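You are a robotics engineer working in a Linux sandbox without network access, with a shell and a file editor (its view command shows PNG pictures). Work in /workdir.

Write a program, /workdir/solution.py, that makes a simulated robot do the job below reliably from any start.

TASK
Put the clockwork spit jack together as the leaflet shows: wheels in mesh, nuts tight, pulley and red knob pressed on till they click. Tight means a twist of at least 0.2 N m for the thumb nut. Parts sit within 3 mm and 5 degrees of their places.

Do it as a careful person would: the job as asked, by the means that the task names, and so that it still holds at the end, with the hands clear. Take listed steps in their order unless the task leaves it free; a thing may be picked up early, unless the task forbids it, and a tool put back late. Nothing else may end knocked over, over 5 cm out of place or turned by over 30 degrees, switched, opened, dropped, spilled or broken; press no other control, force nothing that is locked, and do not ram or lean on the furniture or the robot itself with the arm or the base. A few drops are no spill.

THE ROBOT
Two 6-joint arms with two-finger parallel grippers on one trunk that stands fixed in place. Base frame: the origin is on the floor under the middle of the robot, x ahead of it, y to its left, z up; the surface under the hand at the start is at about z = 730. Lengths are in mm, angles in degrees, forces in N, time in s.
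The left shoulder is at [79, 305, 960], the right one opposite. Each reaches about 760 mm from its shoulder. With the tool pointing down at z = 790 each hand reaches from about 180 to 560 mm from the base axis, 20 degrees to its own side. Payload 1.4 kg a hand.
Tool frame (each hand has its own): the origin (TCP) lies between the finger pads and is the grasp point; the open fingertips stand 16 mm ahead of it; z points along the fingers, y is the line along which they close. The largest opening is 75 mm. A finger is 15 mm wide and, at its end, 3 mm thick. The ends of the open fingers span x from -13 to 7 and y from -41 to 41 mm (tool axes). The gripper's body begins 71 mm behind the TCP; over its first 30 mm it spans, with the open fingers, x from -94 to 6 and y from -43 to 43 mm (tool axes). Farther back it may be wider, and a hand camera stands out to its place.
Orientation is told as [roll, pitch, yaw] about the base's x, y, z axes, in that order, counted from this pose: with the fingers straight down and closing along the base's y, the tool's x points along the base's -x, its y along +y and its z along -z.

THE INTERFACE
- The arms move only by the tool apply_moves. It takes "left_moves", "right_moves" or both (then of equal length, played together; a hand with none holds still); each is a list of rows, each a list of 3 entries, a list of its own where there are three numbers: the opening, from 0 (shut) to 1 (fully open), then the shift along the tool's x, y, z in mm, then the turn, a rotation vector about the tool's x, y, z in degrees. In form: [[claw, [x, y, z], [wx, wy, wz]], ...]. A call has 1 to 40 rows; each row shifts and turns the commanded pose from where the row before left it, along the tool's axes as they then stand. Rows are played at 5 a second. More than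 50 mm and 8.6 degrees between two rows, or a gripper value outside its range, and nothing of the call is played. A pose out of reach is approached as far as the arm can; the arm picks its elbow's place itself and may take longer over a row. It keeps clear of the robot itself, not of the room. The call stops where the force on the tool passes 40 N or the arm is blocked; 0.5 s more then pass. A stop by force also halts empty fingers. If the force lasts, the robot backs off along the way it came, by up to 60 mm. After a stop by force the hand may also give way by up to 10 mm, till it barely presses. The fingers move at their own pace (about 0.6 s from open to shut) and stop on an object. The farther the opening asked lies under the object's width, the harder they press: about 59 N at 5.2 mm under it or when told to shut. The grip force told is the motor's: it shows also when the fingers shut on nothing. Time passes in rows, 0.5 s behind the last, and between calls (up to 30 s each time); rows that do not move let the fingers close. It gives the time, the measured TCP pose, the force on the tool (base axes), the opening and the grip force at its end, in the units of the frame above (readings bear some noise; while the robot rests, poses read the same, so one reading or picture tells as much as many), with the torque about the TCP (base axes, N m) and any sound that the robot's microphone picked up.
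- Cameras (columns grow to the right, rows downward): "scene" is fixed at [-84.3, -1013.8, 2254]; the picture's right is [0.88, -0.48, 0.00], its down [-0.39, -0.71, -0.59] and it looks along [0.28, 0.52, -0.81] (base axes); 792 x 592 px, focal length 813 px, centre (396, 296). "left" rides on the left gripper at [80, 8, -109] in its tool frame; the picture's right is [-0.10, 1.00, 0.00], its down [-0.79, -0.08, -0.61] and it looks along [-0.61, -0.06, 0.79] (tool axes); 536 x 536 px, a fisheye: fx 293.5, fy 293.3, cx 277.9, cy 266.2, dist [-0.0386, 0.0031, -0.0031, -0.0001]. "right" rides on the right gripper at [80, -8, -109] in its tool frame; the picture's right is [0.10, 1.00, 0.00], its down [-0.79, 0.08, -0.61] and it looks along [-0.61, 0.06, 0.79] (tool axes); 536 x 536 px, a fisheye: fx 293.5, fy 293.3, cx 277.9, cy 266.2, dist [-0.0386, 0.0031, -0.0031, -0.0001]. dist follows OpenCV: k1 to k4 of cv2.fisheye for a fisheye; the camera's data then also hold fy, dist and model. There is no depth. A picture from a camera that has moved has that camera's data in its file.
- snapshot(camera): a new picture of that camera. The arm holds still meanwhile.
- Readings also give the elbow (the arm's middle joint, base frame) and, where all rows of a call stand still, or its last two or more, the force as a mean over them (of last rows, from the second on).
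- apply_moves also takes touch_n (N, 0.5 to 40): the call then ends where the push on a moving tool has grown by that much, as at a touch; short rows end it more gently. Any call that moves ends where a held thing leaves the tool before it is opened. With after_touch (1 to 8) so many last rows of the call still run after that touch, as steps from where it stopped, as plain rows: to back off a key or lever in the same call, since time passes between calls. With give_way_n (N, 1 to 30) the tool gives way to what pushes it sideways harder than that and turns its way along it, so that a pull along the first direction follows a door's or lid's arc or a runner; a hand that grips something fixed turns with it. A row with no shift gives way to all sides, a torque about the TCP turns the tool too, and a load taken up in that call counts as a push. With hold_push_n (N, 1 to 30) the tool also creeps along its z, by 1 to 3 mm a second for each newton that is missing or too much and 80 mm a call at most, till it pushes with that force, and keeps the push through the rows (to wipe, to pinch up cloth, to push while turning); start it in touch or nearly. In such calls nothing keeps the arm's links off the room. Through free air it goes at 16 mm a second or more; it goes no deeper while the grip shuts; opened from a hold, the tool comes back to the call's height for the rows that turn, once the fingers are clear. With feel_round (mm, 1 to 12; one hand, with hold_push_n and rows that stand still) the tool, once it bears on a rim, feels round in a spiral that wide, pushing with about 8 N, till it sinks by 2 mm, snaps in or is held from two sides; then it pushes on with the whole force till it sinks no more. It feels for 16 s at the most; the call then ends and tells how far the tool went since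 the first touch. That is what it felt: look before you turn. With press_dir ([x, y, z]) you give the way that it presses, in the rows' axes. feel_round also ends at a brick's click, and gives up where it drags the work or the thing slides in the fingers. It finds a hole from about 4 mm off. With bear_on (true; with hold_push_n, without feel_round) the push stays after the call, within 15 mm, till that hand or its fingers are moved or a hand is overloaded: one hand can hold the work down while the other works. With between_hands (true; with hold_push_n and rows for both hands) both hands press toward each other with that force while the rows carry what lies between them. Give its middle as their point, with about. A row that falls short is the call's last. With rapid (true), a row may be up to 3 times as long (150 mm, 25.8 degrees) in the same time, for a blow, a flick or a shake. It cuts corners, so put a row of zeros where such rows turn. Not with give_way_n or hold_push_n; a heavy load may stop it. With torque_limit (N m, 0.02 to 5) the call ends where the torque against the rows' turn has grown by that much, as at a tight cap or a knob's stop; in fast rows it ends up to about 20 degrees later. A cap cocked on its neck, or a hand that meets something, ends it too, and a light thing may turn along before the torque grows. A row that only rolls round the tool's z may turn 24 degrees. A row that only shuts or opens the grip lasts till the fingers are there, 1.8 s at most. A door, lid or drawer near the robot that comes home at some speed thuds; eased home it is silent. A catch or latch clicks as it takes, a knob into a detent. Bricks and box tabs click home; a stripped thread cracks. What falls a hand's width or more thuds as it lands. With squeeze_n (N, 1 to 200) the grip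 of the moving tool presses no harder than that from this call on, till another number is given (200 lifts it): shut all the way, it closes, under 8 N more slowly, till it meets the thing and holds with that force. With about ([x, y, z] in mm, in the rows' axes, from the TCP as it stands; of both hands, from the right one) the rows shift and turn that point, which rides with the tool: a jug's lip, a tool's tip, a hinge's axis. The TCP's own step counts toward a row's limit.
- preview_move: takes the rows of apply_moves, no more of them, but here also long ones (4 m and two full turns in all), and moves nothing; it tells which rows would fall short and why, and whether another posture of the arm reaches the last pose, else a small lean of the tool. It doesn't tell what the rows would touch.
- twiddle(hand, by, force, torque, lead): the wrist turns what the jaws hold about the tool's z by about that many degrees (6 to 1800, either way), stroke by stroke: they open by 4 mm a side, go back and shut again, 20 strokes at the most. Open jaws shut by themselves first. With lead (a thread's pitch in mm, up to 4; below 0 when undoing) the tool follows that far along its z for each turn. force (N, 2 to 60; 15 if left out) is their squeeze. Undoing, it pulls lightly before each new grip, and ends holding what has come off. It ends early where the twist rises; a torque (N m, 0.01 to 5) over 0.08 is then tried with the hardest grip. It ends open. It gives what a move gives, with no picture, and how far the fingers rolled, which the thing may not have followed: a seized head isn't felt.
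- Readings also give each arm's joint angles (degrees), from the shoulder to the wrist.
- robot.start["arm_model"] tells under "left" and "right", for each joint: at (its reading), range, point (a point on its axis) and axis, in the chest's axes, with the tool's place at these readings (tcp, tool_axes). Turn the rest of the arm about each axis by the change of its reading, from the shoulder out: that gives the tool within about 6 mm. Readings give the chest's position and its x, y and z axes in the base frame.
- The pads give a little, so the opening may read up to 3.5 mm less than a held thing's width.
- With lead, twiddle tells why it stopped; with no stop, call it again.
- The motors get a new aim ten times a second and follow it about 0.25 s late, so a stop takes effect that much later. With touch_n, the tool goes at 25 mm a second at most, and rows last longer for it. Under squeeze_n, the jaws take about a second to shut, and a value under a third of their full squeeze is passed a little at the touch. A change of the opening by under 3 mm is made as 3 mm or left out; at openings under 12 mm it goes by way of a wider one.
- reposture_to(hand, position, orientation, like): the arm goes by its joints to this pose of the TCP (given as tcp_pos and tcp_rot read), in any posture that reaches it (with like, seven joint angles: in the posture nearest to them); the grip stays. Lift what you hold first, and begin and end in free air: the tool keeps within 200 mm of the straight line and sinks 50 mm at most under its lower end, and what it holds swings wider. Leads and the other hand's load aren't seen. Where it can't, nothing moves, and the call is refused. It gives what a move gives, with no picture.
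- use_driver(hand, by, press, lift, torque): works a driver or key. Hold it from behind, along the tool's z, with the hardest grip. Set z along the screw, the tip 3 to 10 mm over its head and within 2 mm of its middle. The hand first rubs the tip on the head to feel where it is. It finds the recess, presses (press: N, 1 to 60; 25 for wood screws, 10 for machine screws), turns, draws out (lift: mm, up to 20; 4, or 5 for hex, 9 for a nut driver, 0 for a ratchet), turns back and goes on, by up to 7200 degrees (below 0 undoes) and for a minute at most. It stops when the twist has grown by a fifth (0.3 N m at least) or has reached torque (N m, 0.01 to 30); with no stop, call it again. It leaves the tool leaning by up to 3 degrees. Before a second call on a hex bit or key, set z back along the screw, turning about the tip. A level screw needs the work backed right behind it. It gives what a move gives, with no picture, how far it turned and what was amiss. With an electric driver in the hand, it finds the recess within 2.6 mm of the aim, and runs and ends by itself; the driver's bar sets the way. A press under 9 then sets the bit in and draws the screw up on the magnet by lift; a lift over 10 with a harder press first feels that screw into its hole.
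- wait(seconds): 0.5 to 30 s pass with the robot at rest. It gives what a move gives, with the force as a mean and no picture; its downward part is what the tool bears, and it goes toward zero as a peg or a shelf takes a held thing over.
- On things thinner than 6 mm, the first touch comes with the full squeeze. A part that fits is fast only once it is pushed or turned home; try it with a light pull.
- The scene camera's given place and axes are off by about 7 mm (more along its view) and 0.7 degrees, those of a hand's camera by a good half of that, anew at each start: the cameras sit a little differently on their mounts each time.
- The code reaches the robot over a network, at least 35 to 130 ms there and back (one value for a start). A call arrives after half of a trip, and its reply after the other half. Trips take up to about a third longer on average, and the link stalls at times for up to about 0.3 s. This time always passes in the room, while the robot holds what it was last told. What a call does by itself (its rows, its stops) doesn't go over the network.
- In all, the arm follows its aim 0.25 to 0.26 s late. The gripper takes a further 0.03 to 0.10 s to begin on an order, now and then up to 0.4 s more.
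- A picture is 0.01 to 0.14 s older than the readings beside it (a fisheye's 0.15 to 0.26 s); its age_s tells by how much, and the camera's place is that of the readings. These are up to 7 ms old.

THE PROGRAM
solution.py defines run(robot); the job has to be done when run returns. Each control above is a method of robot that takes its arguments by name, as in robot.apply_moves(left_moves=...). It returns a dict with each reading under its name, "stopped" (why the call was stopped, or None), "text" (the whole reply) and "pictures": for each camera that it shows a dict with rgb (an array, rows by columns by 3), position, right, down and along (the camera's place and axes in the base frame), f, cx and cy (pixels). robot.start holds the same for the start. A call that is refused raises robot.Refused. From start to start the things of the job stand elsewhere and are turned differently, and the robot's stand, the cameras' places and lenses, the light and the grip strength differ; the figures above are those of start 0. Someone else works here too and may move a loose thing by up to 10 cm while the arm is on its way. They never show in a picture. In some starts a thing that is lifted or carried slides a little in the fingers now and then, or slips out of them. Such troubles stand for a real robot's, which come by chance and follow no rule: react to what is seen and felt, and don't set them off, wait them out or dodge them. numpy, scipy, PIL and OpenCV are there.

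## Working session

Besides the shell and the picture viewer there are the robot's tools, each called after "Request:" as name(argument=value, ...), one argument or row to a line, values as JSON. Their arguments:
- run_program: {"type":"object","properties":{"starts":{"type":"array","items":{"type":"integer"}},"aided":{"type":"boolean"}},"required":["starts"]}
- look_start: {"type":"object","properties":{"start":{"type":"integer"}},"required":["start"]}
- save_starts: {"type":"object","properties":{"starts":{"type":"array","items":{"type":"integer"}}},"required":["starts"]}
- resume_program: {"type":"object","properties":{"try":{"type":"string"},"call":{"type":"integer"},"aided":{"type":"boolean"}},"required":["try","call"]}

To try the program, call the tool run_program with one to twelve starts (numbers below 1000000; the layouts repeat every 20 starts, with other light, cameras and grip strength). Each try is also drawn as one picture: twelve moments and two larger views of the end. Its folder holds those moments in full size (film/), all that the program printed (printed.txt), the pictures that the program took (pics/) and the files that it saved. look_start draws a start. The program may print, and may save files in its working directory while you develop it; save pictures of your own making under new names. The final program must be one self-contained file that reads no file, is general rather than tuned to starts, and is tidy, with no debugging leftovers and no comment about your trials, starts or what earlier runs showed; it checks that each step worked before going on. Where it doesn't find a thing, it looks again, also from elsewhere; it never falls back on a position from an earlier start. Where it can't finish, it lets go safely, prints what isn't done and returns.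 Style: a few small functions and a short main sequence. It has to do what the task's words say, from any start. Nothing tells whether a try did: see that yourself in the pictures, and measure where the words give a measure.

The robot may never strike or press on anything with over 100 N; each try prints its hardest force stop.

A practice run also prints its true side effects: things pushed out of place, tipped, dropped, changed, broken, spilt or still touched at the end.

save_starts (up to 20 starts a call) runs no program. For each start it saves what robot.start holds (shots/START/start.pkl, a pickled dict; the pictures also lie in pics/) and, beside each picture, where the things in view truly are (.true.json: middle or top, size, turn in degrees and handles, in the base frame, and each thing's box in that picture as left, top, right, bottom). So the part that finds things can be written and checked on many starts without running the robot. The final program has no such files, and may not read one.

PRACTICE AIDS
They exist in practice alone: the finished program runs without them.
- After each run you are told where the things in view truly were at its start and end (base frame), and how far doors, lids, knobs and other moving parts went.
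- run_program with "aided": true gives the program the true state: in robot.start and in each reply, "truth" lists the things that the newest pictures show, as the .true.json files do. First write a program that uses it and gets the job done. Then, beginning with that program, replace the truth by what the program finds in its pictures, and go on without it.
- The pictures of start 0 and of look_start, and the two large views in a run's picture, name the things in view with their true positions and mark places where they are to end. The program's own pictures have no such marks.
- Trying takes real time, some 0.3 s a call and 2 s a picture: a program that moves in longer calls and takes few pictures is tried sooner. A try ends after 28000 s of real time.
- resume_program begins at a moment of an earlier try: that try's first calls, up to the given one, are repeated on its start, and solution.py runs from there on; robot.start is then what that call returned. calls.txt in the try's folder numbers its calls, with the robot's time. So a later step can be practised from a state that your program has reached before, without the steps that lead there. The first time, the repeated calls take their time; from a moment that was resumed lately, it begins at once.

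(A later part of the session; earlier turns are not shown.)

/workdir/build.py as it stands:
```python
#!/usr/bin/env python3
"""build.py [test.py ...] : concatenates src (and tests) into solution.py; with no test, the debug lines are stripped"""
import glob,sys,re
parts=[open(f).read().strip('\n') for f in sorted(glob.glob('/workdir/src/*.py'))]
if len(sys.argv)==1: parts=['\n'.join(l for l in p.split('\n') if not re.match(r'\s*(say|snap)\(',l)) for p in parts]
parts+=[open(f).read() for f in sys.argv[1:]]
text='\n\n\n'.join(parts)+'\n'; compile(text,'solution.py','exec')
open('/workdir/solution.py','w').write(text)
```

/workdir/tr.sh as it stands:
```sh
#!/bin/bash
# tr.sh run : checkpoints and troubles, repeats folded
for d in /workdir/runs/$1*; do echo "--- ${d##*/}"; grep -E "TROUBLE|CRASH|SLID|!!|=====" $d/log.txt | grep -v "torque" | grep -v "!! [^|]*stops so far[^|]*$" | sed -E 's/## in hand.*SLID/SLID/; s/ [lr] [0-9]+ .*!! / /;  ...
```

```bash
cd /workdir && ls && wc -l v/dryC.txt v/dryB0.txt v/dryB1.txt && grep -c STUCK v/dryC.txt; pgrep -af dry.py; tail -n 30 v/dryC.txt
```

```text
_e.py
_o.txt
_s.py
_t.py
_t2.py
_t3.py
_t4.py
al.py
ba.py
base.py
build.py
ck.py
cover.py
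dev.py
dry.py
ed.py
errm.py
flips.py
ghost.py
hands.py
ih.py
kin.py
l.sh
lint.py
m_frame.py
m_grip.py
m_grip2.py
m_parts.py
meas.py
mont.py
mv.py
pics
runs
sheet.py
shots
solution.py
src
src_043
src_048tidy
src_051
src_052
st.py
start0
summ.py
t
tr.sh
tru.py
v
  20 v/dryC.txt
  10 v/dryB0.txt
  10 v/dryB1.txt
  40 total
0
0 25s site [280.   0.] | aside ratchet | yaw -90 | pillar T88l:1/1 T88l:1/1 T0l:0/0 
1 18s site [300.   0.] | yaw -88 | pillar T88l:2/2 T0l:0/1  | bridge T0r:2/6  | pawl T0l:1/7 
2 16s site [285.   0.] | yaw -90 | pillar T89l:2/1 T0l:0/1  | thumb nut T25l:1/1 T0l:1/0 
3 30s site [280.   0.] | yaw -89 | pillar T89l:1/1 T89l:3/1 T0l:0/0  | thumb nut T175r:2/1 T105r:1/1 T0r:1/1 
4 27s site [310.   0.] | yaw -90 | fly T81l:2/6 T0l:0/0  | pillar T88l:1/1 T88l:1/1 T90l:2/1 T0l:0/0  | bridge T0r:1/0 T0r:1/0  | pawl T0l:4/3 
5 24s site [285.   0.] | aside thumb nut | yaw -92 | large wheel T59l:1/0 T59l:2/0  | ratchet T35l:1/4  | pawl T0l:4/5  | pulley T91r:1/1 T0r:1/1 
6 11s site [285.   0.] | yaw -90 | thumb nut T32l:1/1 T0l:1/1 
7 13s site [310.   0.] | yaw -121 | yaw -91 | spring barrel T0l:1/6  | bridge T0r:1/0 T0r:1/0  | thumb nut T87r:2/2 T0r:1/1 
8 18s site [310.   0.] | yaw -91 | bridge T0r:2/4  | pawl T0r:1/7  | red knob T99r:1/2 T99r:2/1 T0r:1/1 
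9 13s site [280.   0.] | yaw -90 | pillar T89l:1/2 T0l:0/0 
10 15s site [305.   0.] | yaw -92 | spring barrel T0l:2/3  | bridge T0r:2/4  | ratchet T40l:1/2 T0l:1/1  | pawl T45r:1/0 T45r:2/1  | red knob T0r:6/1 
11 20s site [310.   0.] | yaw -91 | small wheel T0l:1/6  | bridge T0r:1/0 T0r:1/0  | pawl T15l:8/3  | key T101r:1/1 T101l:3/8^ T0l:1/0 
12 16s site [280.   0.] | aside thumb nut | yaw -91 | pillar T90l:2/1 T0l:0/1  | sweep 19
13 9s site [280.  60.] | yaw -88
14 17s site [310.   0.] | yaw -92 | key T100r:1/1 T100r:7/1^ T0l:1/0 
15 10s site [305.   0.] | frame T0l:2/5  | yaw 89 | bridge T0r:1/0 T0r:1/0  | thumb nut T29l:1/1 T0r:1/1  | pawl T0l:1/5 
16 14s site [310.   0.] | yaw -88 | thumb nut T91r:1/1 T0r:1/1  | thumb nut T92r:2/2^ T0r:1/1 
17 12s site [295.   0.] | yaw -89 | bridge T0r:1/0 T0r:1/0  | thumb nut T50l:1/0 T0r:1/2 
18 14s site [310.   0.] | yaw -88 | key T101r:1/1 T101r:8/1^ T0l:1/0 
19 11s site [290.   0.] | yaw -91 | thumb nut T47r:1/0 T0r:1/1 
```

```bash
cd /workdir && cat v/dryB0.txt v/dryB1.txt | sort -n | sed 's/^\([0-9]*\) [0-9]*s/\1/' > v/a.txt; sed 's/^\([0-9]*\) [0-9]*s/\1/' v/dryC.txt > v/b.txt; diff v/a.txt v/b.txt; python3 build.py t/common.py && wc -l solution.py; cat t/common.py
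```

```text
2226 solution.py
import pickle,time,sys,io,glob,traceback,os,resource
np.set_printoptions(precision=1,suppress=True,linewidth=220,legacy='1.25')
cv2.setNumThreads(1)
G=globals()
class Rec:
    def __init__(s,robot,n=0): s.r=robot; s.start=robot.start; s.Refused=robot.Refused; s.n=n; s.f=open('log.txt','w',buffering=1); s.truth=robot.start.get('truth') or []; G['LOG']=s; s.clock=0
    def say(s,*a): print(f'[{s.n}]',*a,file=s.f)
    def __getattr__(s,name):
        def call(**k):
            try: r=getattr(s.r,name)(**k)
            except s.Refused as e: s.say('!! REFUSED',name,str(e)[:200]); raise
            s.n+=name!='preview_move'
            if r.get('truth'): s.truth=r['truth']
            if name!='snapshot':
                side=k.get('hand') or ('left' if 'left_moves' in k else 'right'); o={a:b for a,b in k.items() if 'moves' not in a} if name!='reposture_to' else 'anchor'; s.clock=r.get('clock')
                extra=[l for l in r['text'].split('\n') if l and 'joints allow' not in l and 'stops so far' not in l and not l.startswith(('left_','right_','clock','chest','truth'))]
                s.say(side[0],len(k.get(side+'_moves',[])),o or '',r.get(side+'_tcp_pos'),'F',r.get(side+'_wrist_force'),'M',r.get(side+'_torque'),'w',r.get(side+'_gripper_width'),r.get(side+'_gripper_force'),'!! '*bool(extra)+' | '.join(extra)[:300])
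            return r
        return call
def say(*a): LOG.say('##',*a)
class Pk(pickle.Pickler):
    def persistent_id(s,o):
        if isinstance(o,(Rec,)): return 'LOG'
        if isinstance(o,Seat): return ('seat',SEATS.index(o))
        if isinstance(o,(type,Shape,Kind)):
            for k,v in G.items():
                if v is o: return k
class Upk(pickle.Unpickler):
    def persistent_load(s,k): return SEATS[k[1]] if isinstance(k,tuple) else G[k]
def keep(name,o):
    o.known=(None,None)
    pass
    Pk(open(f'{name}.pk','wb')).dump((LOG.n,o)); say('=====',name,'clock',LOG.clock,'cpu',round(time.process_time()),'MB',resource.getrusage(0).ru_maxrss//1024,time.strftime('%H:%M'))
def back(robot,path):
    Rec(robot); LOG.n,o=Upk(open(path,'rb')).load()
    o.in_vain=0
    for a in o.arms: a.wish=None; a.shunned=[]
    for t in o.things: t.clicked=getattr(t,"clicked",False)
    return o
def snap(v,c,half,things,name):
    c=np.array(c,float); z=unit(c-v.eye); x=unit(np.cross(z,UP)) if abs(z[2])<0.97 else unit(np.cross(v.T[:3,1],z)); y=np.cross(z,x); scale=150/half
    a,b=np.meshgrid((np.arange(300)-150)/scale,(np.arange(300)-150)/scale); im=cv2.remap(v.rgb,v.project(c+a[...,None]*x+b[...,None]*y).astype(np.float32),None,cv2.INTER_CUBIC)
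    im=(255*(im/255)**.65).astype(np.uint8); L=np.linalg.norm(c-v.eye)
    for k,(s,T) in enumerate(things):
        for p in v.trace(s,T,[t for j,t in enumerate(things) if j!=k],2.5)[0]-v.eye:
            u=int(round(p@x/(p@z)*L*scale+150)); w=int(round(p@y/(p@z)*L*scale+150))
            if 0<=u<299 and 0<=w<299: im[w:w+1+(half<60),u:u+1+(half<60)]=[(0,255,0),(255,0,255),(0,255,255),(255,0,0)][k%4]
    cv2.putText(im,f'{LOG.n} {name}',(2,14),0,.5,(255,255,0),1); cv2.imwrite(f'x{LOG.n:04d}_{name.split()[0]}.jpg',im[...,::-1])
    with open('views.pk','ab') as f: pickle.dump((LOG.n,name,v.arm.side,v.q,v.width,v.T,[T for s,T in things],LOG.truth),f)
_persist=persist
def persist(bench,step,*a):
    keep('s%d'%SEATS.index(a[0]) if a else step.__name__,bench); return _persist(bench,step,*a)
_run=run
def run(robot):
    try: _run(Rec(robot))
    except Exception: say('CRASH',traceback.format_exc()); raise
    say('===== finished',LOG.clock,round(time.process_time()),time.strftime('%H:%M'))
def resume(robot,path,last=17):
    B=back(robot,path); name=os.path.basename(path)[:-3]; first=int(name[1:]) if name[0]=='s' else 0
    try:
        if name=='bring_frame': persist(B,bring_frame)
        for seat in SEATS[first:last]: persist(B,fill,seat)
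        keep('s%d'%last,B)
    except Exception: say('CRASH',traceback.format_exc()); raise
    for a in B.arms: B.park(a)
_follow=Arm.follow
def follow_logged(s,path,claw=None,free=False,**o):
    q0,j0,lead0,bias0,aim0=s.q.copy(),s.joints.copy(),s.lead.copy(),s.bias.copy(),s.aim.copy()
    r=_follow(s,path,claw,free,**o)
    with open('arm.pk','ab') as f: pickle.dump((LOG.n,s.side,free,bool(r),q0,j0,lead0,bias0,aim0,np.array(path[-8:]),len(path),s.aim,s.lead,s.q,s.joints,s.thing and s.thing.kind.name,s.force,s.torque),f)
    return r
Arm.follow=follow_logged
```

Request:
run_program(
  starts=[76,64,65,67,69,80],
)

```text
start 76: the program ran to its end; ended at 2485 s after 1233 calls; force stops 0; side effects: none; picture: runs/055_start76/film.png
truly, at the start (base frame, mm): jack frame middle [554.0, -10.0, 790.0], turned 4.0 degrees; spring barrel middle [535.0, 111.0, 769.0], turned -17.0 degrees; large wheel middle [629.0, 278.0, 777.0], turned -13.0 degrees; small wheel middle [464.0, 244.0, 769.0], turned -175.0 degrees; fan fly middle [569.0, 402.0, 769.0], turned 35.0 degrees; steel pillar middle [410.0, 351.0, 758.0], turned 72.0 degrees; steel pillar middle [585.0, 338.0, 770.0], turned 123.0 degrees; steel pillar middle [603.0, 201.0, 770.0], turned -26.0 degrees; brass bridge middle [584.0, -349.0, 776.0], turned -90.0 degrees; ratchet middle [530.0, 270.0, 746.0], turned 97.0 degrees; steel pawl middle [496.0, 360.0, 746.0], turned -32.0 degrees; winding key middle [408.0, -264.0, 751.0], turned -89.0 degrees; bronze bell middle [491.0, -157.0, 757.0], turned 82.0 degrees; thumb nut middle [498.0, -289.0, 749.0], turned -111.0 degrees; thumb nut middle [489.0, -482.0, 743.0], turned -3.0 degrees; thumb nut middle [404.0, -174.0, 743.0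], turned -90.0 degrees
truly, at the end (base frame, mm): jack frame middle [312.0, -9.0, 778.0], turned -90.0 degrees; spring barrel middle [312.0, 44.0, 771.0], turned -15.0 degrees; large wheel middle [321.0, 4.0, 779.0], turned -62.0 degrees; small wheel middle [305.0, -27.0, 770.0], turned 87.0 degrees; fan fly middle [317.0, -56.0, 771.0], turned -82.0 degrees; steel pillar middle [272.0, 79.0, 771.0], turned -35.0 degrees; steel pillar middle [312.0, -99.0, 771.0], turned 32.0 degrees; steel pillar middle [352.0, 80.0, 771.0], turned -85.0 degrees; brass bridge middle [312.0, -10.0, 821.0], turned -90.0 degrees; ratchet middle [311.0, 44.0, 808.0], turned 1.0 degrees; steel pawl middle [301.0, 65.0, 808.0], turned -116.0 degrees; bronze bell middle [312.0, -53.0, 823.0], turned 104.0 degrees; thumb nut middle [272.0, 79.0, 811.0], turned -54.0 degrees; thumb nut middle [312.0, -99.0, 811.0], turned 98.0 degrees; thumb nut middle [352.0, 79.0, 811.0], turned -55.0 degrees; boxwood pulley middle [321.0, 4.0, 812.0], turned 79.0 degrees
Trying again, as the large wheel isn't where it was.
Trying again, as the thumb nut isn't where it was.
Trying again, as the thumb nut isn't where it was.
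Trying again, as the thumb nut may sit badly in the fingers.

start 64: the program ran to its end; ended at 2673 s after 1262 calls; force stops 0; side effects: none; picture: runs/055_start64/film.png
truly, at the start (base frame, mm): jack frame middle [606.0, -73.0, 790.0], turned -90.0 degrees; spring barrel middle [629.0, 107.0, 769.0], turned 107.0 degrees; large wheel middle [569.0, 197.0, 777.0], turned -90.0 degrees; small wheel middle [564.0, 279.0, 769.0], turned -90.0 degrees; fan fly middle [472.0, 405.0, 739.0], turned 177.0 degrees; steel pillar middle [434.0, 45.0, 737.0], turned -92.0 degrees; steel pillar middle [633.0, 302.0, 770.0], turned 62.0 degrees; steel pillar middle [427.0, 284.0, 737.0], turned -89.0 degrees; brass bridge middle [634.0, -399.0, 776.0], turned -90.0 degrees; ratchet middle [491.0, 112.0, 746.0], turned -154.0 degrees; steel pawl middle [479.0, 301.0, 746.0], turned 157.0 degrees; winding key middle [508.0, -495.0, 763.0], turned -109.0 degrees; bronze bell middle [456.0, -49.0, 753.0], turned 115.0 degrees; thumb nut middle [543.0, -223.0, 749.0], turned 105.0 degrees; thumb nut middle [474.0, -131.0, 749.0], turned -5.0 degrees; thumb nut middle [520.0, -359.0, 749.0], turned -37.0 degrees
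truly, at the end (base frame, mm): jack frame middle [310.0, -2.0, 778.0], turned -89.0 degrees; spring barrel middle [309.0, 51.0, 771.0], turned 47.0 degrees; large wheel middle [318.0, 11.0, 779.0], turned -159.0 degrees; small wheel middle [303.0, -21.0, 770.0], turned 126.0 degrees; fan fly middle [315.0, -49.0, 771.0], turned 16.0 degrees; steel pillar middle [268.0, 85.0, 771.0], turned -30.0 degrees; steel pillar middle [311.0, -92.0, 771.0], turned -5.0 degrees; steel pillar middle [348.0, 86.0, 771.0], turned -7.0 degrees; brass bridge middle [310.0, -3.0, 821.0], turned -90.0 degrees; ratchet middle [309.0, 51.0, 808.0], turned 176.0 degrees; steel pawl middle [298.0, 71.0, 808.0], turned -115.0 degrees; winding key middle [309.0, 51.0, 834.0], turned 91.0 degrees; bronze bell middle [310.0, -47.0, 823.0], turned 117.0 degrees; thumb nut middle [269.0, 85.0, 811.0], turned 166.0 degrees; thumb nut middle [349.0, 86.0, 811.0], turned -59.0 degrees; thumb nut middle [311.0, -92.0, 811.0], turned 13.0 degrees
Trying again, as the spring barrel has slipped out of the fingers.

start 65: the program ran to its end; ended at 2445 s after 1143 calls; force stops 0; side effects: none; picture: runs/055_start65/film.png
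truly, at the start (base frame, mm): jack frame middle [556.0, -23.0, 790.0], turned -90.0 degrees; spring barrel middle [539.0, 155.0, 769.0], turned -90.0 degrees; large wheel middle [599.0, 447.0, 758.0], turned -15.0 degrees; small wheel middle [606.0, 341.0, 769.0], turned 89.0 degrees; fan fly middle [631.0, 274.0, 769.0], turned -4.0 degrees; steel pillar middle [422.0, 382.0, 770.0], turned -6.0 degrees; steel pillar middle [522.0, 236.0, 770.0], turned 27.0 degrees; steel pillar middle [455.0, 61.0, 770.0], turned 148.0 degrees; brass bridge middle [584.0, -349.0, 776.0], turned -90.0 degrees; ratchet middle [412.0, 134.0, 743.0], turned -47.0 degrees; steel pawl middle [614.0, 219.0, 746.0], turned -86.0 degrees; winding key middle [482.0, -480.0, 751.0], turned 170.0 degrees; bronze bell middle [433.0, -94.0, 757.0], turned -165.0 degrees; thumb nut middle [402.0, 39.0, 743.0], turned 91.0 degrees; thumb nut middle [487.0, -259.0, 749.0], turned 100.0 degrees; thumb nut middle [479.0, -436.0, 749.0], turned 64.0 degrees
truly, at the end (base frame, mm): jack frame middle [288.0, 7.0, 778.0], turned -89.0 degrees; spring barrel middle [287.0, 60.0, 771.0], turned -151.0 degrees; large wheel middle [296.0, 20.0, 779.0], turned -14.0 degrees; small wheel middle [281.0, -11.0, 770.0], turned -17.0 degrees; steel pillar middle [289.0, -83.0, 771.0], turned -158.0 degrees; steel pillar middle [245.0, 94.0, 771.0], turned -65.0 degrees; steel pillar middle [325.0, 96.0, 771.0], turned 127.0 degrees; brass bridge middle [288.0, 6.0, 821.0], turned -88.0 degrees; ratchet middle [286.0, 60.0, 808.0], turned -93.0 degrees; steel pawl middle [274.0, 79.0, 808.0], turned -109.0 degrees; winding key middle [286.0, 60.0, 834.0], turned -89.0 degrees; bronze bell middle [289.0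, -38.0, 823.0], turned -145.0 degrees; thumb nut middle [325.0, 96.0, 811.0], turned 6.0 degrees; thumb nut middle [245.0, 94.0, 811.0], turned 143.0 degrees; thumb nut middle [290.0, -83.0, 811.0], turned 126.0 degrees; boxwood pulley middle [296.0, 20.0, 812.0], turned -45.0 degrees

start 67: the program ran to its end; ended at 2626 s after 961 calls; force stops 0; side effects: none; picture: runs/055_start67/film.png
truly, at the start (base frame, mm): jack frame middle [641.0, -74.0, 790.0], turned 88.0 degrees; spring barrel middle [673.0, 123.0, 769.0], turned -6.0 degrees; large wheel middle [483.0, 195.0, 777.0], turned 94.0 degrees; small wheel middle [650.0, 276.0, 769.0], turned 128.0 degrees; fan fly middle [470.0, 340.0, 769.0], turned 171.0 degrees; steel pillar middle [646.0, 216.0, 770.0], turned -46.0 degrees; steel pillar middle [572.0, 290.0, 770.0], turned 47.0 degrees; steel pillar middle [466.0, 3.0, 770.0], turned 78.0 degrees; brass bridge middle [625.0, -407.0, 776.0], turned -90.0 degrees; ratchet middle [521.0, 292.0, 746.0], turned 101.0 degrees; steel pawl middle [485.0, -44.0, 746.0], turned 125.0 degrees; winding key middle [544.0, -152.0, 763.0], turned 94.0 degrees; bronze bell middle [476.0, -118.0, 757.0], turned -41.0 degrees; thumb nut middle [445.0, -274.0, 743.0], turned -87.0 degrees; thumb nut middle [539.0, -42.0, 749.0], turned -178.0 degrees; thumb nut middle [478.0, -220.0, 749.0], turned 28.0 degrees
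truly, at the end (base frame, mm): jack frame middle [319.0, 4.0, 778.0], turned -90.0 degrees; spring barrel middle [320.0, 57.0, 771.0], turned -28.0 degrees; large wheel middle [329.0, 17.0, 779.0], turned 33.0 degrees; small wheel middle [312.0, -14.0, 770.0], turned 8.0 degrees; fan fly middle [470.0, 340.0, 769.0], turned 171.0 degrees; steel pillar middle [646.0, 216.0, 770.0], turned -46.0 degrees; steel pillar middle [572.0, 290.0, 770.0], turned 47.0 degrees; steel pillar middle [466.0, 3.0, 770.0], turned 78.0 degrees; brass bridge middle [625.0, -407.0, 776.0], turned -90.0 degrees; ratchet middle [521.0, 292.0, 746.0], turned 101.0 degrees; steel pawl middle [485.0, -44.0, 746.0], turned 125.0 degrees; winding key middle [544.0, -152.0, 763.0], turned 94.0 degrees; bronze bell middle [476.0, -118.0, 757.0], turned -41.0 degrees; thumb nut middle [445.0, -274.0, 743.0], turned -87.0 degrees; thumb nut middle [539.0, -42.0, 749.0], turned -178.0 degrees; thumb nut middle [478.0, -220.0, 749.0], turned 28.0 degrees
Trying again, as the small wheel isn't where it was.
Trying again, as the small wheel isn't where it was.
Trying again, as the small wheel isn't where it was.
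Trying again, as the fly isn't where it was.
Trying again, as a fly is nowhere to be seen.
Trying again, as a fly is nowhere to be seen.
Not done, as a fly is nowhere to be seen: fly, pillar, pillar, pillar, bridge, thumb nut, thumb nut, thumb nut, ratchet, pawl, key, pulley, bell, red knob

start 69: the program ran to its end; ended at 2376 s after 1113 calls; force stops 0; side effects: none; picture: runs/055_start69/film.png
truly, at the start (base frame, mm): jack frame middle [506.0, 127.0, 790.0], turned -90.0 degrees; spring barrel middle [558.0, 306.0, 769.0], turned -17.0 degrees; large wheel middle [362.0, 195.0, 766.0], turned 137.0 degrees; small wheel middle [457.0, 397.0, 769.0], turned 111.0 degrees; fan fly middle [448.0, 294.0, 769.0], turned -60.0 degrees; steel pillar middle [471.0, 465.0, 770.0], turned 174.0 degrees; steel pillar middle [513.0, 575.0, 758.0], turned -17.0 degrees; steel pillar middle [329.0, 382.0, 737.0], turned 89.0 degrees; brass bridge middle [534.0, -199.0, 776.0], turned -90.0 degrees; ratchet middle [403.0, 29.0, 746.0], turned 122.0 degrees; steel pawl middle [390.0, 320.0, 746.0], turned 20.0 degrees; winding key middle [371.0, -266.0, 763.0], turned 150.0 degrees; bronze bell middle [466.0, -43.0, 757.0], turned -90.0 degrees; thumb nut middle [391.0, 91.0, 749.0], turned -6.0 degrees; thumb nut middle [422.0, -329.0, 737.0], turned 63.0 degrees; thumb nut middle [452.0, -132.0, 749.0], turned -157.0 degrees
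truly, at the end (base frame, mm): jack frame middle [277.0, 3.0, 778.0], turned -91.0 degrees; spring barrel middle [277.0, 56.0, 771.0], turned -77.0 degrees; large wheel middle [287.0, 16.0, 779.0], turned 88.0 degrees; small wheel middle [270.0, -16.0, 770.0], turned 2.0 degrees; steel pillar middle [276.0, -87.0, 771.0], turned -157.0 degrees; brass bridge middle [277.0, 2.0, 821.0], turned -91.0 degrees; ratchet middle [278.0, 56.0, 808.0], turned 90.0 degrees; steel pawl middle [267.0, 76.0, 808.0], turned -116.0 degrees; winding key middle [278.0, 55.0, 834.0], turned -91.0 degrees; bronze bell middle [277.0, -41.0, 823.0], turned -71.0 degrees; thumb nut middle [318.0, 90.0, 811.0], turned -9.0 degrees; thumb nut middle [276.0, -87.0, 811.0], turned -160.0 degrees; thumb nut middle [238.0, 91.0, 811.0], turned -132.0 degrees; boxwood pulley middle [287.0, 16.0, 812.0], turned -53.0 degrees; bell knob middle [276.0, -41.0, 846.0], turned 148.0 degrees; cream parts board middle [494.0, 125.0, 743.0], turned -90.0 degrees
Trying again, as the pillar isn't where it was.

start 80: the program ran to its end; ended at 2427 s after 1163 calls; force stops 0; side effects: none; picture: runs/055_start80/film.png
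truly, at the start (base frame, mm): jack frame middle [506.0, -123.0, 790.0], turned -90.0 degrees; spring barrel middle [534.0, 59.0, 769.0], turned 95.0 degrees; large wheel middle [504.0, 150.0, 777.0], turned 170.0 degrees; small wheel middle [356.0, 267.0, 757.0], turned 138.0 degrees; fan fly middle [454.0, 313.0, 769.0], turned -59.0 degrees; steel pillar middle [509.0, 269.0, 770.0], turned 65.0 degrees; steel pillar middle [563.0, 271.0, 770.0], turned -155.0 degrees; steel pillar middle [336.0, 195.0, 737.0], turned -91.0 degrees; brass bridge middle [534.0, -449.0, 776.0], turned -90.0 degrees; ratchet middle [365.0, 27.0, 745.0], turned -48.0 degrees; steel pawl middle [442.0, 158.0, 746.0], turned -13.0 degrees; winding key middle [413.0, -364.0, 763.0], turned -173.0 degrees; bronze bell middle [466.0, -293.0, 757.0], turned -90.0 degrees; thumb nut middle [378.0, -236.0, 749.0], turned -47.0 degrees; thumb nut middle [384.0, -552.0, 749.0], turned -147.0 degrees; thumb nut middle [394.0, -105.0, 749.0], turned 161.0 degrees
truly, at the end (base frame, mm): jack frame middle [289.0, -1.0, 778.0], turned -89.0 degrees; spring barrel middle [289.0, 52.0, 771.0], turned 35.0 degrees; large wheel middle [298.0, 12.0, 779.0], turned 122.0 degrees; small wheel middle [283.0, -19.0, 770.0], turned 32.0 degrees; steel pillar middle [248.0, 87.0, 771.0], turned -24.0 degrees; steel pillar middle [290.0, -90.0, 771.0], turned 136.0 degrees; steel pillar middle [328.0, 88.0, 771.0], turned -173.0 degrees; brass bridge middle [289.0, -1.0, 821.0], turned -90.0 degrees; ratchet middle [289.0, 52.0, 808.0], turned -179.0 degrees; steel pawl middle [278.0, 73.0, 808.0], turned -113.0 degrees; winding key middle [289.0, 52.0, 834.0], turned -89.0 degrees; bronze bell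 middle [290.0, -45.0, 823.0], turned -39.0 degrees; thumb nut middle [248.0, 87.0, 811.0], turned 42.0 degrees; thumb nut middle [290.0, -91.0, 811.0], turned -52.0 degrees; thumb nut middle [328.0, 88.0, 811.0], turned 96.0 degrees; boxwood pulley middle [298.0, 12.0, 812.0], turned -109.0 degrees
```

```bash
cd /workdir && ./tr.sh 055 | fold -w 250; cat l.sh; ls runs/055_start67 | head -100 | tr '\n' ' '
```

```text
--- 055_start64
bring_frame[136] s0[160] <[179] stopped in row 17 (left hand): the held thing left the tool; the> <[180] the spring barrel has slipped out of the fingers> s1[230] s2[259] s3[286] s4[363] <[389] SLID> s5[495] s6[528] s7[559] s8[604] s9[755] s10[905] s
11[1093] s12[1118] s13[1142] s14[1171] <[1190] snap> s15[1194] s16[1228] <[1256] snap> finished[1262] 
--- 055_start65
bring_frame[135] s0[195] s1[227] s2[287] s3[315] s4[339] s5[368] s6[393] s7[419] s8[464] s9[588] s10[738] s11[909] s12[963] s13[1001] s14[1024] <[1091] snap> s15[1095] s16[1114] <[1137] snap> finished[1143] 
--- 055_start67
bring_frame[132] s0[174] s1[204] s2[228] <[232] the small wheel isn't where it was> ++s3[415] <[427] the fly isn't where it was> <[701] a fly is nowhere to be seen> ++<[958] ## CRASH Traceback (most recent call last):> finished[961] 
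--- 055_start69
bring_frame[134] s0[151] s1[191] s2[215] s3[255] s4[295] <[310] the pillar isn't where it was> s5[389] s6[416] s7[444] s8[490] s9[594] s10[748] s11[935] s12[973] s13[996] s14[1019] <[1057] snap> s15[1061] s16[1084] <[1107] snap> finished[1113] 
--- 055_start76
bring_frame[135] <[148] left hand out of reach, approached as far as the arm can: row 28> <[149] travel [14. -8.6 53.3 -0.2 -1.8 8.3]> s0[160] s1[200] <[204] the large wheel isn't where it was> s2[242] s3[265] s4[296] s5[332] s6[357] s7[389] s8[420] 
s9[646] <[651] the thumb nut isn't where it was> +s10[796] <[820] SLID> <[820] the thumb nut may sit badly in the fingers> s11[1067] s12[1094] s13[1117] s14[1149] <[1174] snap> s15[1178] s16[1202] <[1227] snap> finished[1233] 
--- 055_start80
bring_frame[132] s0[189] s1[220] s2[244] s3[269] s4[310] <[334] SLID> s5[399] s6[427] s7[455] s8[502] s9[616] s10[807] s11[1009] s12[1035] s13[1061] s14[1084] <[1107] snap> s15[1111] s16[1134] <[1157] snap> finished[1163] 
L() { awk -F"[][]" -v a=$2 -v b=$3 '$2>=a && $2<=b' /workdir/runs/$1/log.txt | sed -E "s/!! stops so far: [0-9]+(, the hardest at [0-9]+ N)? *$//; s/array//g" | cut -c1-${4:-170}; }
arm.pk bring_frame.pk calls.txt film film.png log.txt pics printed.txt s0.pk s1.pk s2.pk s3.pk solution.py views.pk x0139_pick.jpg x0146_hand.jpg x0153_jack.jpg x0159_pick.jpg x0167_hand.jpg x0174_jack.jpg x0177_pick.jpg x0186_hand.jpg x0190_hand.jpg x0190_jack.jpg x0204_jack.jpg x0204_seated.jpg x0208_pick.jpg x0213_hand.jpg x0216_hand.jpg x0216_jack.jpg x0228_jack.jpg x0228_seated.jpg x0232_pick.jpg x0244_inspect.jpg x0272_inspect.jpg x0276_pick.jpg x0281_hand.jpg x0285_hand.jpg x0302_inspect.jpg x0309_pick.jpg x0324_inspect.jpg x0327_pick.jpg x0333_hand.jpg x0337_hand.jpg x0355_inspect.jpg x0358_pick.jpg x0363_hand.jpg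 x0367_hand.jpg x0385_inspect.jpg x0388_pick.jpg x0396_hand.jpg x0400_hand.jpg x0400_jack.jpg x0415_jack.jpg x0415_seated.jpg x0427_inspect.jpg 
```

View /workdir/runs/055_start67/film.png

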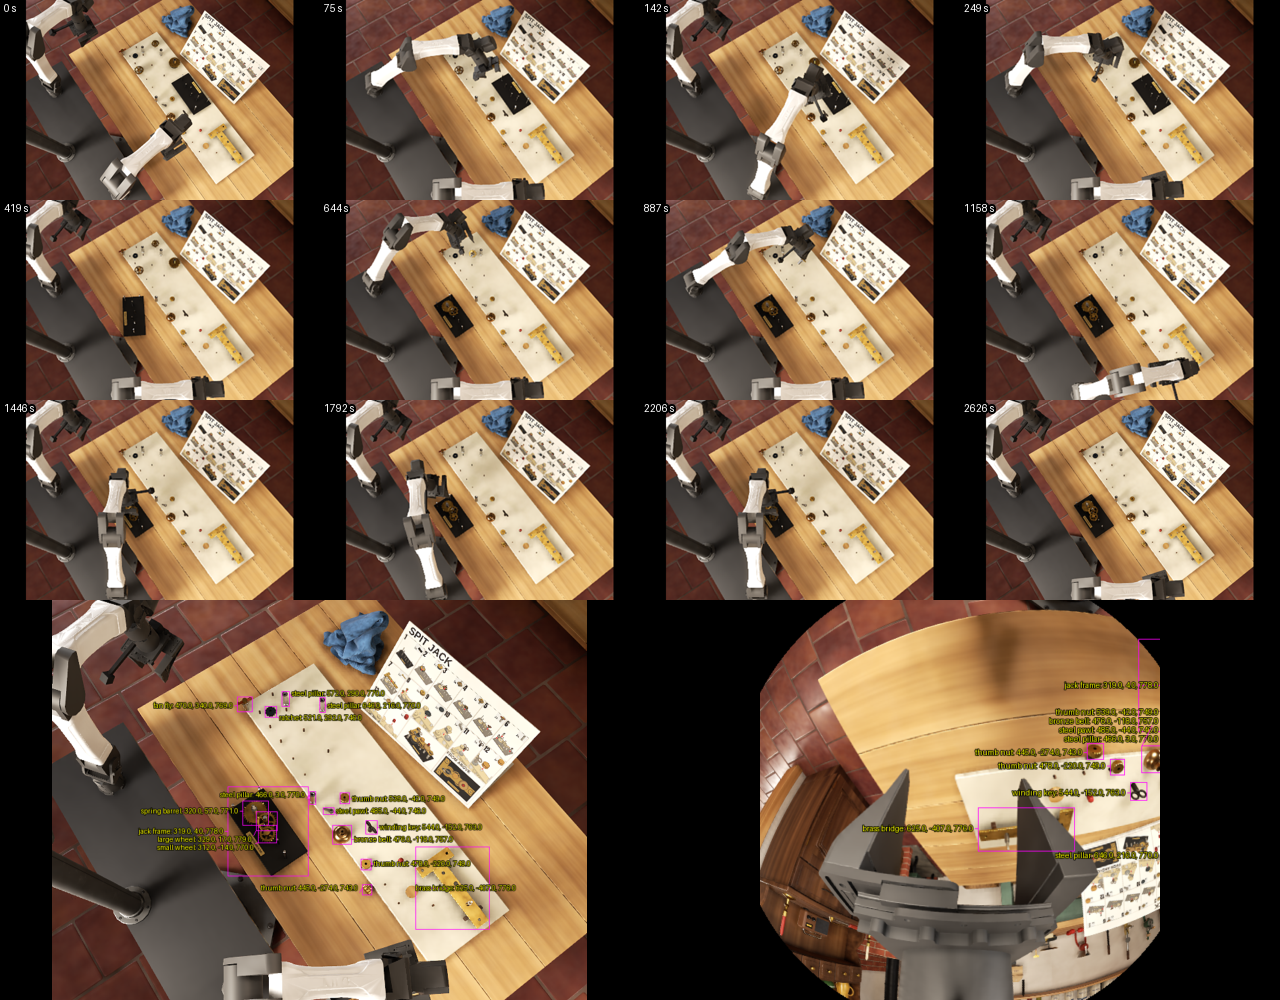

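```bash
cd /workdir && . ./l.sh; grep -n '##' runs/055_start67/log.txt | cut -c1-260 | head -150
```

```text
94:[132] ## found bridge 797 [ 613.2 -415.1  776.4] 0
95:[132] ## found bell 246 [ 468.1 -124.4  757.3] 0
96:[132] ## found spring barrel 300 [669.9 114.5 769.2] 0
97:[132] ## found large wheel 146 [480.7 189.4 777.3] 0
98:[132] ## way up thumb nut 0 6 [139.  71.]
99:[132] ## found thumb nut 129 [533.  -48.6 749.2] 0
100:[132] ## way up pulley 0 6 [179. 105.]
101:[132] ## found pulley 125 [ 520.3 -351.7  748.6] 0
102:[132] ## found pillar 107 [460.   -2.5 770.5] 0
103:[132] ## way up thumb nut 0 6 [116.  57.]
104:[132] ## found thumb nut 108 [ 468.5 -226.4  749.8] 0
105:[132] ## found pillar 111 [643.8 207.5 769.6] 0
106:[132] ## found key 104 [ 536.  -158.7  763.1] 0
107:[132] ## way up thumb nut 22 2 [  0. -10.]
108:[132] ## found pawl 62 [477.9 -50.  746.6] 0
109:[132] ## found fly 49 [269.5 263.8 754.8] 41
110:[132] ## found small wheel 48 [663.3 278.2 757.7] 0
111:[132] ## found pillar 45 [570.4 281.7 758.8] 0
112:[132] ## way up ratchet 26 4 [  4. -27. -48. -25.]
113:[132] ## way up red knob 0 6 [68. 11.]
114:[132] ## found red knob 69 [ 548.3 -272.3  750.6] 0
115:[132] ## way up thumb nut 89 6 [63. 46.]
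116:[132] ## found thumb nut 42 [ 434.4 -279.9  743.2] 89
117:[132] ## found ratchet 28 [520.9 287.8 743.5] 26
118:[132] ## ===== bring_frame clock 325.2 cpu 133 MB 337 11:59
119:[132] ## plan frame 0 cost 1.3 16.1 1
126:[139] ## approach frame right 2108 [-0.4  0.  -0.6 -0.  -0.1 -0. ] 6 [-12.4  11.   43.9] [-0.1 -0.6 -0.8]
127:[139] ## way in [0. 0. 0.]
130:[141] ## at [ 0.6 -0.2  1.6] [ 0.  -0.  -0.3  0.1  0.1  0. ]
132:[142] ## next False 16.1 0
133:[142] ## next False 16.1 0
137:[146] ## in hand (0.6, 1444, array([ 1. ,  0.1, -0.3, -0.1,  0.5, -0.3])) (0.6, 1444, array([ 1. ,  0.1, -0.3, -0.1,  0.5, -0.3])) 
141:[149] ## down [ 2.  -1.2  2.7  0.1  0.2 -0.3] [ -2.1  -3.7 -10.1]
145:[153] ## jack 0.6 [-0.8 -0.8  1.  -0.2  0.4  0. ]
146:[153] ## plan frame 0 cost 1.3 0.2 1
152:[159] ## approach frame left 2056 [ 2.7 -0.4  1.3 -0.3 -0.  -0.3] 6 [-12.8   9.   54.2] [ 0.1  0.1 -1. ]
153:[159] ## way in [0. 0. 0.]
158:[163] ## at [ 1.1 -0.2 -1.3] [-0.1 -0.1 -0.1 -0.1  0.1 -0. ]
160:[164] ## next False 0.2 0
161:[164] ## next False 0.2 0
164:[167] ## in hand (0.65, 2401, array([ 0.3, -0.1,  0.1,  0.1, -0.2,  2.3])) (0.65, 2401, array([ 0.2, -0.1,  0.1,  0.1, -0.2,  2.3])) 
168:[170] ## down [ 3.1 -1.8  4.3 -0.3 -0.4 -0.1] [-1.3  2.3 -9.2]
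172:[174] ## jack 0.72 [-1.5  0.6  2.9 -0.3  0.1 -0. ]
173:[174] ## ===== s0 clock 447.5 cpu 139 MB 454 12:00
174:[174] ## plan spring barrel 0 cost 1.5 6.5 1
177:[177] ## approach spring barrel left 223 [-1.4 -0.4 -1.5  0.1  0.1 -0. ] 16 [-2.1  0.  45.4] [ 0.6  0.  -0.8]
178:[177] ## way in [0. 0. 0.]
185:[183] ## at [-1.1  0.4 -1.6] [-0.   0.  -0.5  0.3 -0.   0. ]
188:[186] ## in hand (0.58, 358, array([-0.2, -0.1,  0.2,  0. ,  0.5, -0. ])) (0.59, 359, array([-0.3, -0.1,  0.4, -0. ,  0.5,  0. ])) 
189:[186] ## next True 6.8 0
190:[186] ## next True 6.8 0
194:[190] ## in hand (0.48, 230, array([-0. , -0.1,  0.1, -0. ,  0. , -0.1])) (0.49, 236, array([-0.1, -0. ,  0. , -0.1, -0.1, -0. ])) 
195:[190] ## jack 0.68 [ 2.2  0.9 -0.1 -0.2  0.3  0.5]
200:[194] ## tap [0. 0.] -0.0 [ -0.1  -0.3 -10.2] [-0.1  0.1 -0.5] 5729.28
202:[195] ## slide 0 [0. 0.] 59 [-0.3 -0.5 59.1] [ 0.1  0.  -0. ] [ 0.6  1.1 -1. ]
204:[196] ## slide 0 [0. 0.] 47 [-0.2 -0.5 46.6] [ 0.1  0.1 -0. ] [ 0.7  0.2 -1. ]
206:[197] ## slide 0 [0. 0.] 35 [-0.1 -0.5 36. ] [ 0.1  0.  -0. ] [ 0.  -0.2 -0.6]
208:[198] ## slide 0 [0. 0.] 23 [ 0.1 -0.6 23.8] [ 0. -0.  0.] [-0.4 -0.1  0.4]
210:[199] ## slide 0 [0. 0.] 11 [ 0.2 -0.6 11.9] [-0.  -0.1  0. ] [-0.5 -0.9  0.4]
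212:[200] ## slide 0 [0. 0.] -4 [ 0.3 -1.3 -0.6] [-0.2 -0.1 -0. ] [-2.1  0.1  6.4]
213:[200] ## end [ 0.3 -1.3 -0.6 -0.2 -0.1 -0. ]
217:[204] ## jack 0.66 [-1.3 -0.6  0.3 -0.2  0.5 -0.3]
218:[204] ## height spring barrel 1 [(0.52, -0.2), (0.21, 1.2), (0.29, 5.6), (0.16, 7.9), (0.14, 11.9)] [ 0.5  0.1 -0.2  0.1 -0.4  0.2]
219:[204] ## ===== s1 clock 500.7 cpu 141 MB 454 12:01
220:[204] ## plan large wheel 0 cost 1.2 0.3 1
224:[208] ## approach large wheel left 248 [-0.9 -0.3 -0.2  0.1  0.   0. ] 15.6 [-1.3  0.  51.9] [ 0.2  0.  -1. ]
225:[208] ## way in [0. 0. 0.]
228:[210] ## at [ 0.5 -0.8  1.5] [-0.  -0.2  0.   0.1 -0.  -0.1]
231:[213] ## in hand (0.58, 263, array([ 0.1, -0.3,  0.3,  0.3,  0.1, -0.2])) (0.57, 263, array([ 0.1, -0.3,  0.4,  0.3,  0.1, -0.3])) 
232:[213] ## next True 0.3 0
233:[213] ## next True 0.3 0
236:[216] ## in hand (0.46, 161, array([ 0.2, -0. ,  0. ,  0.1,  0.3,  0. ])) (0.48, 166, array([ 0.1, -0. ,  0.1,  0. ,  0.2, -0. ])) 
237:[216] ## jack 0.68 [-0.9  0.8 -0.7 -0.1  0.2 -0.4]
243:[221] ## tap [0. 0.] 0.0 [-0.2  0.2 -9.4] [-0.8  1.6  0.3] 1957.04
245:[222] ## slide 0 [0. 0.] 25 [ 0.3 -0.2 25.4] [-0.  -0.1 -0. ] [ 0.3 -0.4  0.1]
247:[223] ## slide 0 [0. 0.] 13 [ 0.4 -0.3 13.3] [-0.  -0.1  0.1] [-0.4 -0.6  0.3]
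249:[224] ## slide 0 [0. 0.] -4 [ 0.3 -0.3 -0.3] [0.1 0.1 0.1] [-0.7  0.7  3.7]
250:[224] ## end [ 0.3 -0.3 -0.3  0.1  0.1  0.1]
254:[228] ## jack 0.69 [ 0.3 -1.   0.9 -0.2  0.1 -0.1]
255:[228] ## height large wheel 1 [(0.48, -0.3), (0.44, 0.4), (0.18, 5.8), (0.16, 8.8), (0.16, 12.2)] [ 0.3 -0.1 -0.3 -0.1  0.1  0.2]
256:[228] ## ===== s2 clock 542.9 cpu 143 MB 454 12:02
257:[228] ## plan small wheel 0 cost 2.0 2.9 1
261:[232] ## approach small wheel left 56 [ -5.2 -11.4   0.    0.1  -0.   -0. ] 15.6 [-1.9  0.  58.3] [ 0.5  0.  -0.9]
262:[232] ## TROUBLE the small wheel isn't where it was
271:[244] ## inspect small wheel 0 False
272:[244] ## TROUBLE the small wheel isn't where it was
284:[259] ## review pillar 58
285:[259] ## review pillar 27
286:[259] ## review ratchet 68
287:[259] ## found small wheel 63 [599.8 229.1 764.9] 131
297:[272] ## inspect small wheel 54 ((1.288494277401562, 0.6417575172322479), 132)
298:[272] ## plan small wheel 132 cost 2.6 15.0 102
302:[276] ## approach small wheel left 65 [ 0.5 -0.5 -0.3 -0.4  0.7  0.2] 12.6 [-8.6  0.   8.9] [0.6 0.  0.8]
303:[276] ## way in [0. 0. 0.]
306:[278] ## at [0.2 0.2 0.6] [ 0.  -0.  -0.3  0.1 -0.  -0. ]
309:[281] ## in hand (0.6, 63, array([-0.8, -0.2, -0.1, -0. ,  0.3, -0.2])) (0.6, 63, array([-0.6, -0.1, -0.5, -0. ,  0.3, -0.1])) 
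310:[281] ## next False 15.0 132
314:[285] ## in hand (0.61, 66, array([-0. , -0. ,  0.2, -0. ,  0.3, -0. ])) (0.63, 66, array([-0. , -0. ,  0.2,  0. ,  0.4,  0. ])) 
317:[287] ## down [-1.2  1.   0.2  0.2  0.   0. ] [-2.1  0.2  6. ]
329:[302] ## inspect small wheel 48 ((3.793208579744784, 4.00161082178263), 133)
330:[302] ## plan small wheel 133 cost 2.8 7.4 102
337:[309] ## approach small wheel right 27 [ -1.  -11.1  -0.1   1.2  -0.6   1. ] 12.6 [11.2  0.  15.9] [-1.   0.  -0.2]
338:[309] ## TROUBLE the small wheel isn't where it was
350:[324] ## inspect small wheel 46 ((0.39497763109761186, 1.124578897936997), 132)
351:[324] ## plan small wheel 132 cost 2.5 9.7 102
354:[327] ## approach small wheel left 102 [-0.5  0.   0.1  0.7  0.1  0.1] 12.6 [-11.    0.   14.1] [0.9 0.  0.3]
355:[327] ## way in [0. 0. 0.]
359:[330] ## at [-0.   0.2  0.5] [ 0.  -0.2 -0.   0.1  0.2 -0. ]
362:[333] ## in hand (0.71, 80, array([ 0.9,  0. , -0.5, -0.1,  1.9, -0.3])) (0.75, 79, array([ 1.7,  0.1, -1.8,  0. ,  3. ,  0.3])) 
363:[333] ## next False 14.3 62
367:[337] ## in hand (0.49, 96, array([-0.3, -0.1,  0. ,  0. , -0.2, -0.1])) (0.49, 96, array([-0.3, -0.1,  0.1, -0. , -0.4, -0.1])) 
370:[339] ## down [ 1.3  0.  -0.9 -0.1 -0.1  0. ] [-1.7  1.3  1.6]
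383:[355] ## inspect small wheel 77 ((2.970386714413708, 3.464831499495666), 65)
384:[355] ## plan small wheel 65 cost 3.6 8.6 54
387:[358] ## approach small wheel left 112 [-2.5 -0.8 -0.4 -0.1  0.9  0.1] 15.6 [-11.    0.   48.5] [ 1.  0. -0.]
388:[358] ## way in [0. 0. 0.]
391:[360] ## at [ 0.4 -0.9  2.2] [-0.  -0.2 -0.  -0.1 -0.1 -0.1]
394:[363] ## in hand (0.39, 120, array([-0.3,  0.2,  1.1,  0.1, -0.2,  0.4])) (0.41, 154, array([-1.9, -0.6,  9.7,  0.1, -8.8, -0.4])) 
395:[363] ## next False 8.7 65
399:[367] ## in hand (0.44, 70, array([ 0.2, -0.2, -0.2, -0.1,  0.3, -0.5])) (0.42, 111, array([-1.5, -1.3,  8.8,  0.2, -8. , -1.1])) 
402:[369] ## down [-2.1  0.1 -0.5  0.1  0.6 -0.5] [-2.  -0.2  6.4]
415:[385] ## inspect small wheel 80 ((3.784809058816306, 3.1873124027753716), 65)
416:[385] ## plan small wheel 65 cost 3.1 0.9 1
419:[388] ## approach small wheel left 84 [-1.2  0.4 -0.5  0.3  0.2 -0.3] 15.6 [-2.4  0.  58.4] [ 0.3  0.  -0.9]
420:[388] ## way in [-0.5  4.   0. ]
426:[393] ## at [ 0.2 -0.9 -0.1] [-0.  -0.2 -0.2  0.1 -0.1  0. ]
429:[396] ## in hand (0.45, 114, array([-0.8, -0.4,  0.8,  0.4, -0.3, -0.1])) (0.5, 121, array([-1. , -0.5,  1.4,  0.4, -0.3, -0.3])) 
430:[396] ## next True 0.9 0
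431:[396] ## next True 0.9 0
435:[400] ## in hand (0.47, 128, array([-0.2,  0.1,  0.5, -0.1,  0. ,  0. ])) (0.48, 131, array([-0.5, -0. ,  1.3,  0. ,  0.2, -0. ])) 
436:[400] ## jack 0.64 [ 0.3 -1.4  0.3 -0.5  0.3  0. ]
440:[403] ## tap [0. 0.] 0.0 [ 2.4 -1.8 -0. ] [1.1 0.1 5.6] 0.0
446:[408] ## tap [0. 0.] 0.0 [-0.2  1.  -8.6] [0.2 1.2 0.2] 7606.11
448:[409] ## slide 0 [0. 0.] 25 [-0.   1.1 25.3] [ 0.3  0.1 -0.3] [ 0.1 -0.7  0.9]
450:[410] ## slide 0 [0. 0.] 13 [-0.7  1.  14.4] [ 0.2  0.3 -0.2] [0.2 0.4 0.4]
452:[411] ## slide 0 [0. 0.] -4 [-0.4  0.6 -0. ] [0.1 0.2 0.1] [0.2 0.4 4.8]
453:[411] ## end [-0.4  0.6 -0.   0.1  0.2  0.1]
457:[415] ## jack 0.62 [-0.2  0.1 -0.1 -0.4  0.2  0. ]
458:[415] ## height small wheel 1 [(0.44, 0.7), (0.45, 1.3), (0.21, 5.9), (0.12, 8.7), (0.16, 11.7)] [-0.4  0.1  1.3 -0.4  0.1  0.3]
459:[415] ## ===== s3 clock 995.7 cpu 165 MB 454 12:06
468:[427] ## inspect fly 0 False
469:[427] ## TROUBLE the fly isn't where it was
556:[552] ## review bridge 824
557:[552] ## review bell 272
558:[552] ## review thumb nut 129
559:[552] ## review pulley 131
560:[552] ## review pillar 79
561:[552] ## review thumb nut 102
562:[552] ## review pillar 102
563:[552] ## review key 149
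```

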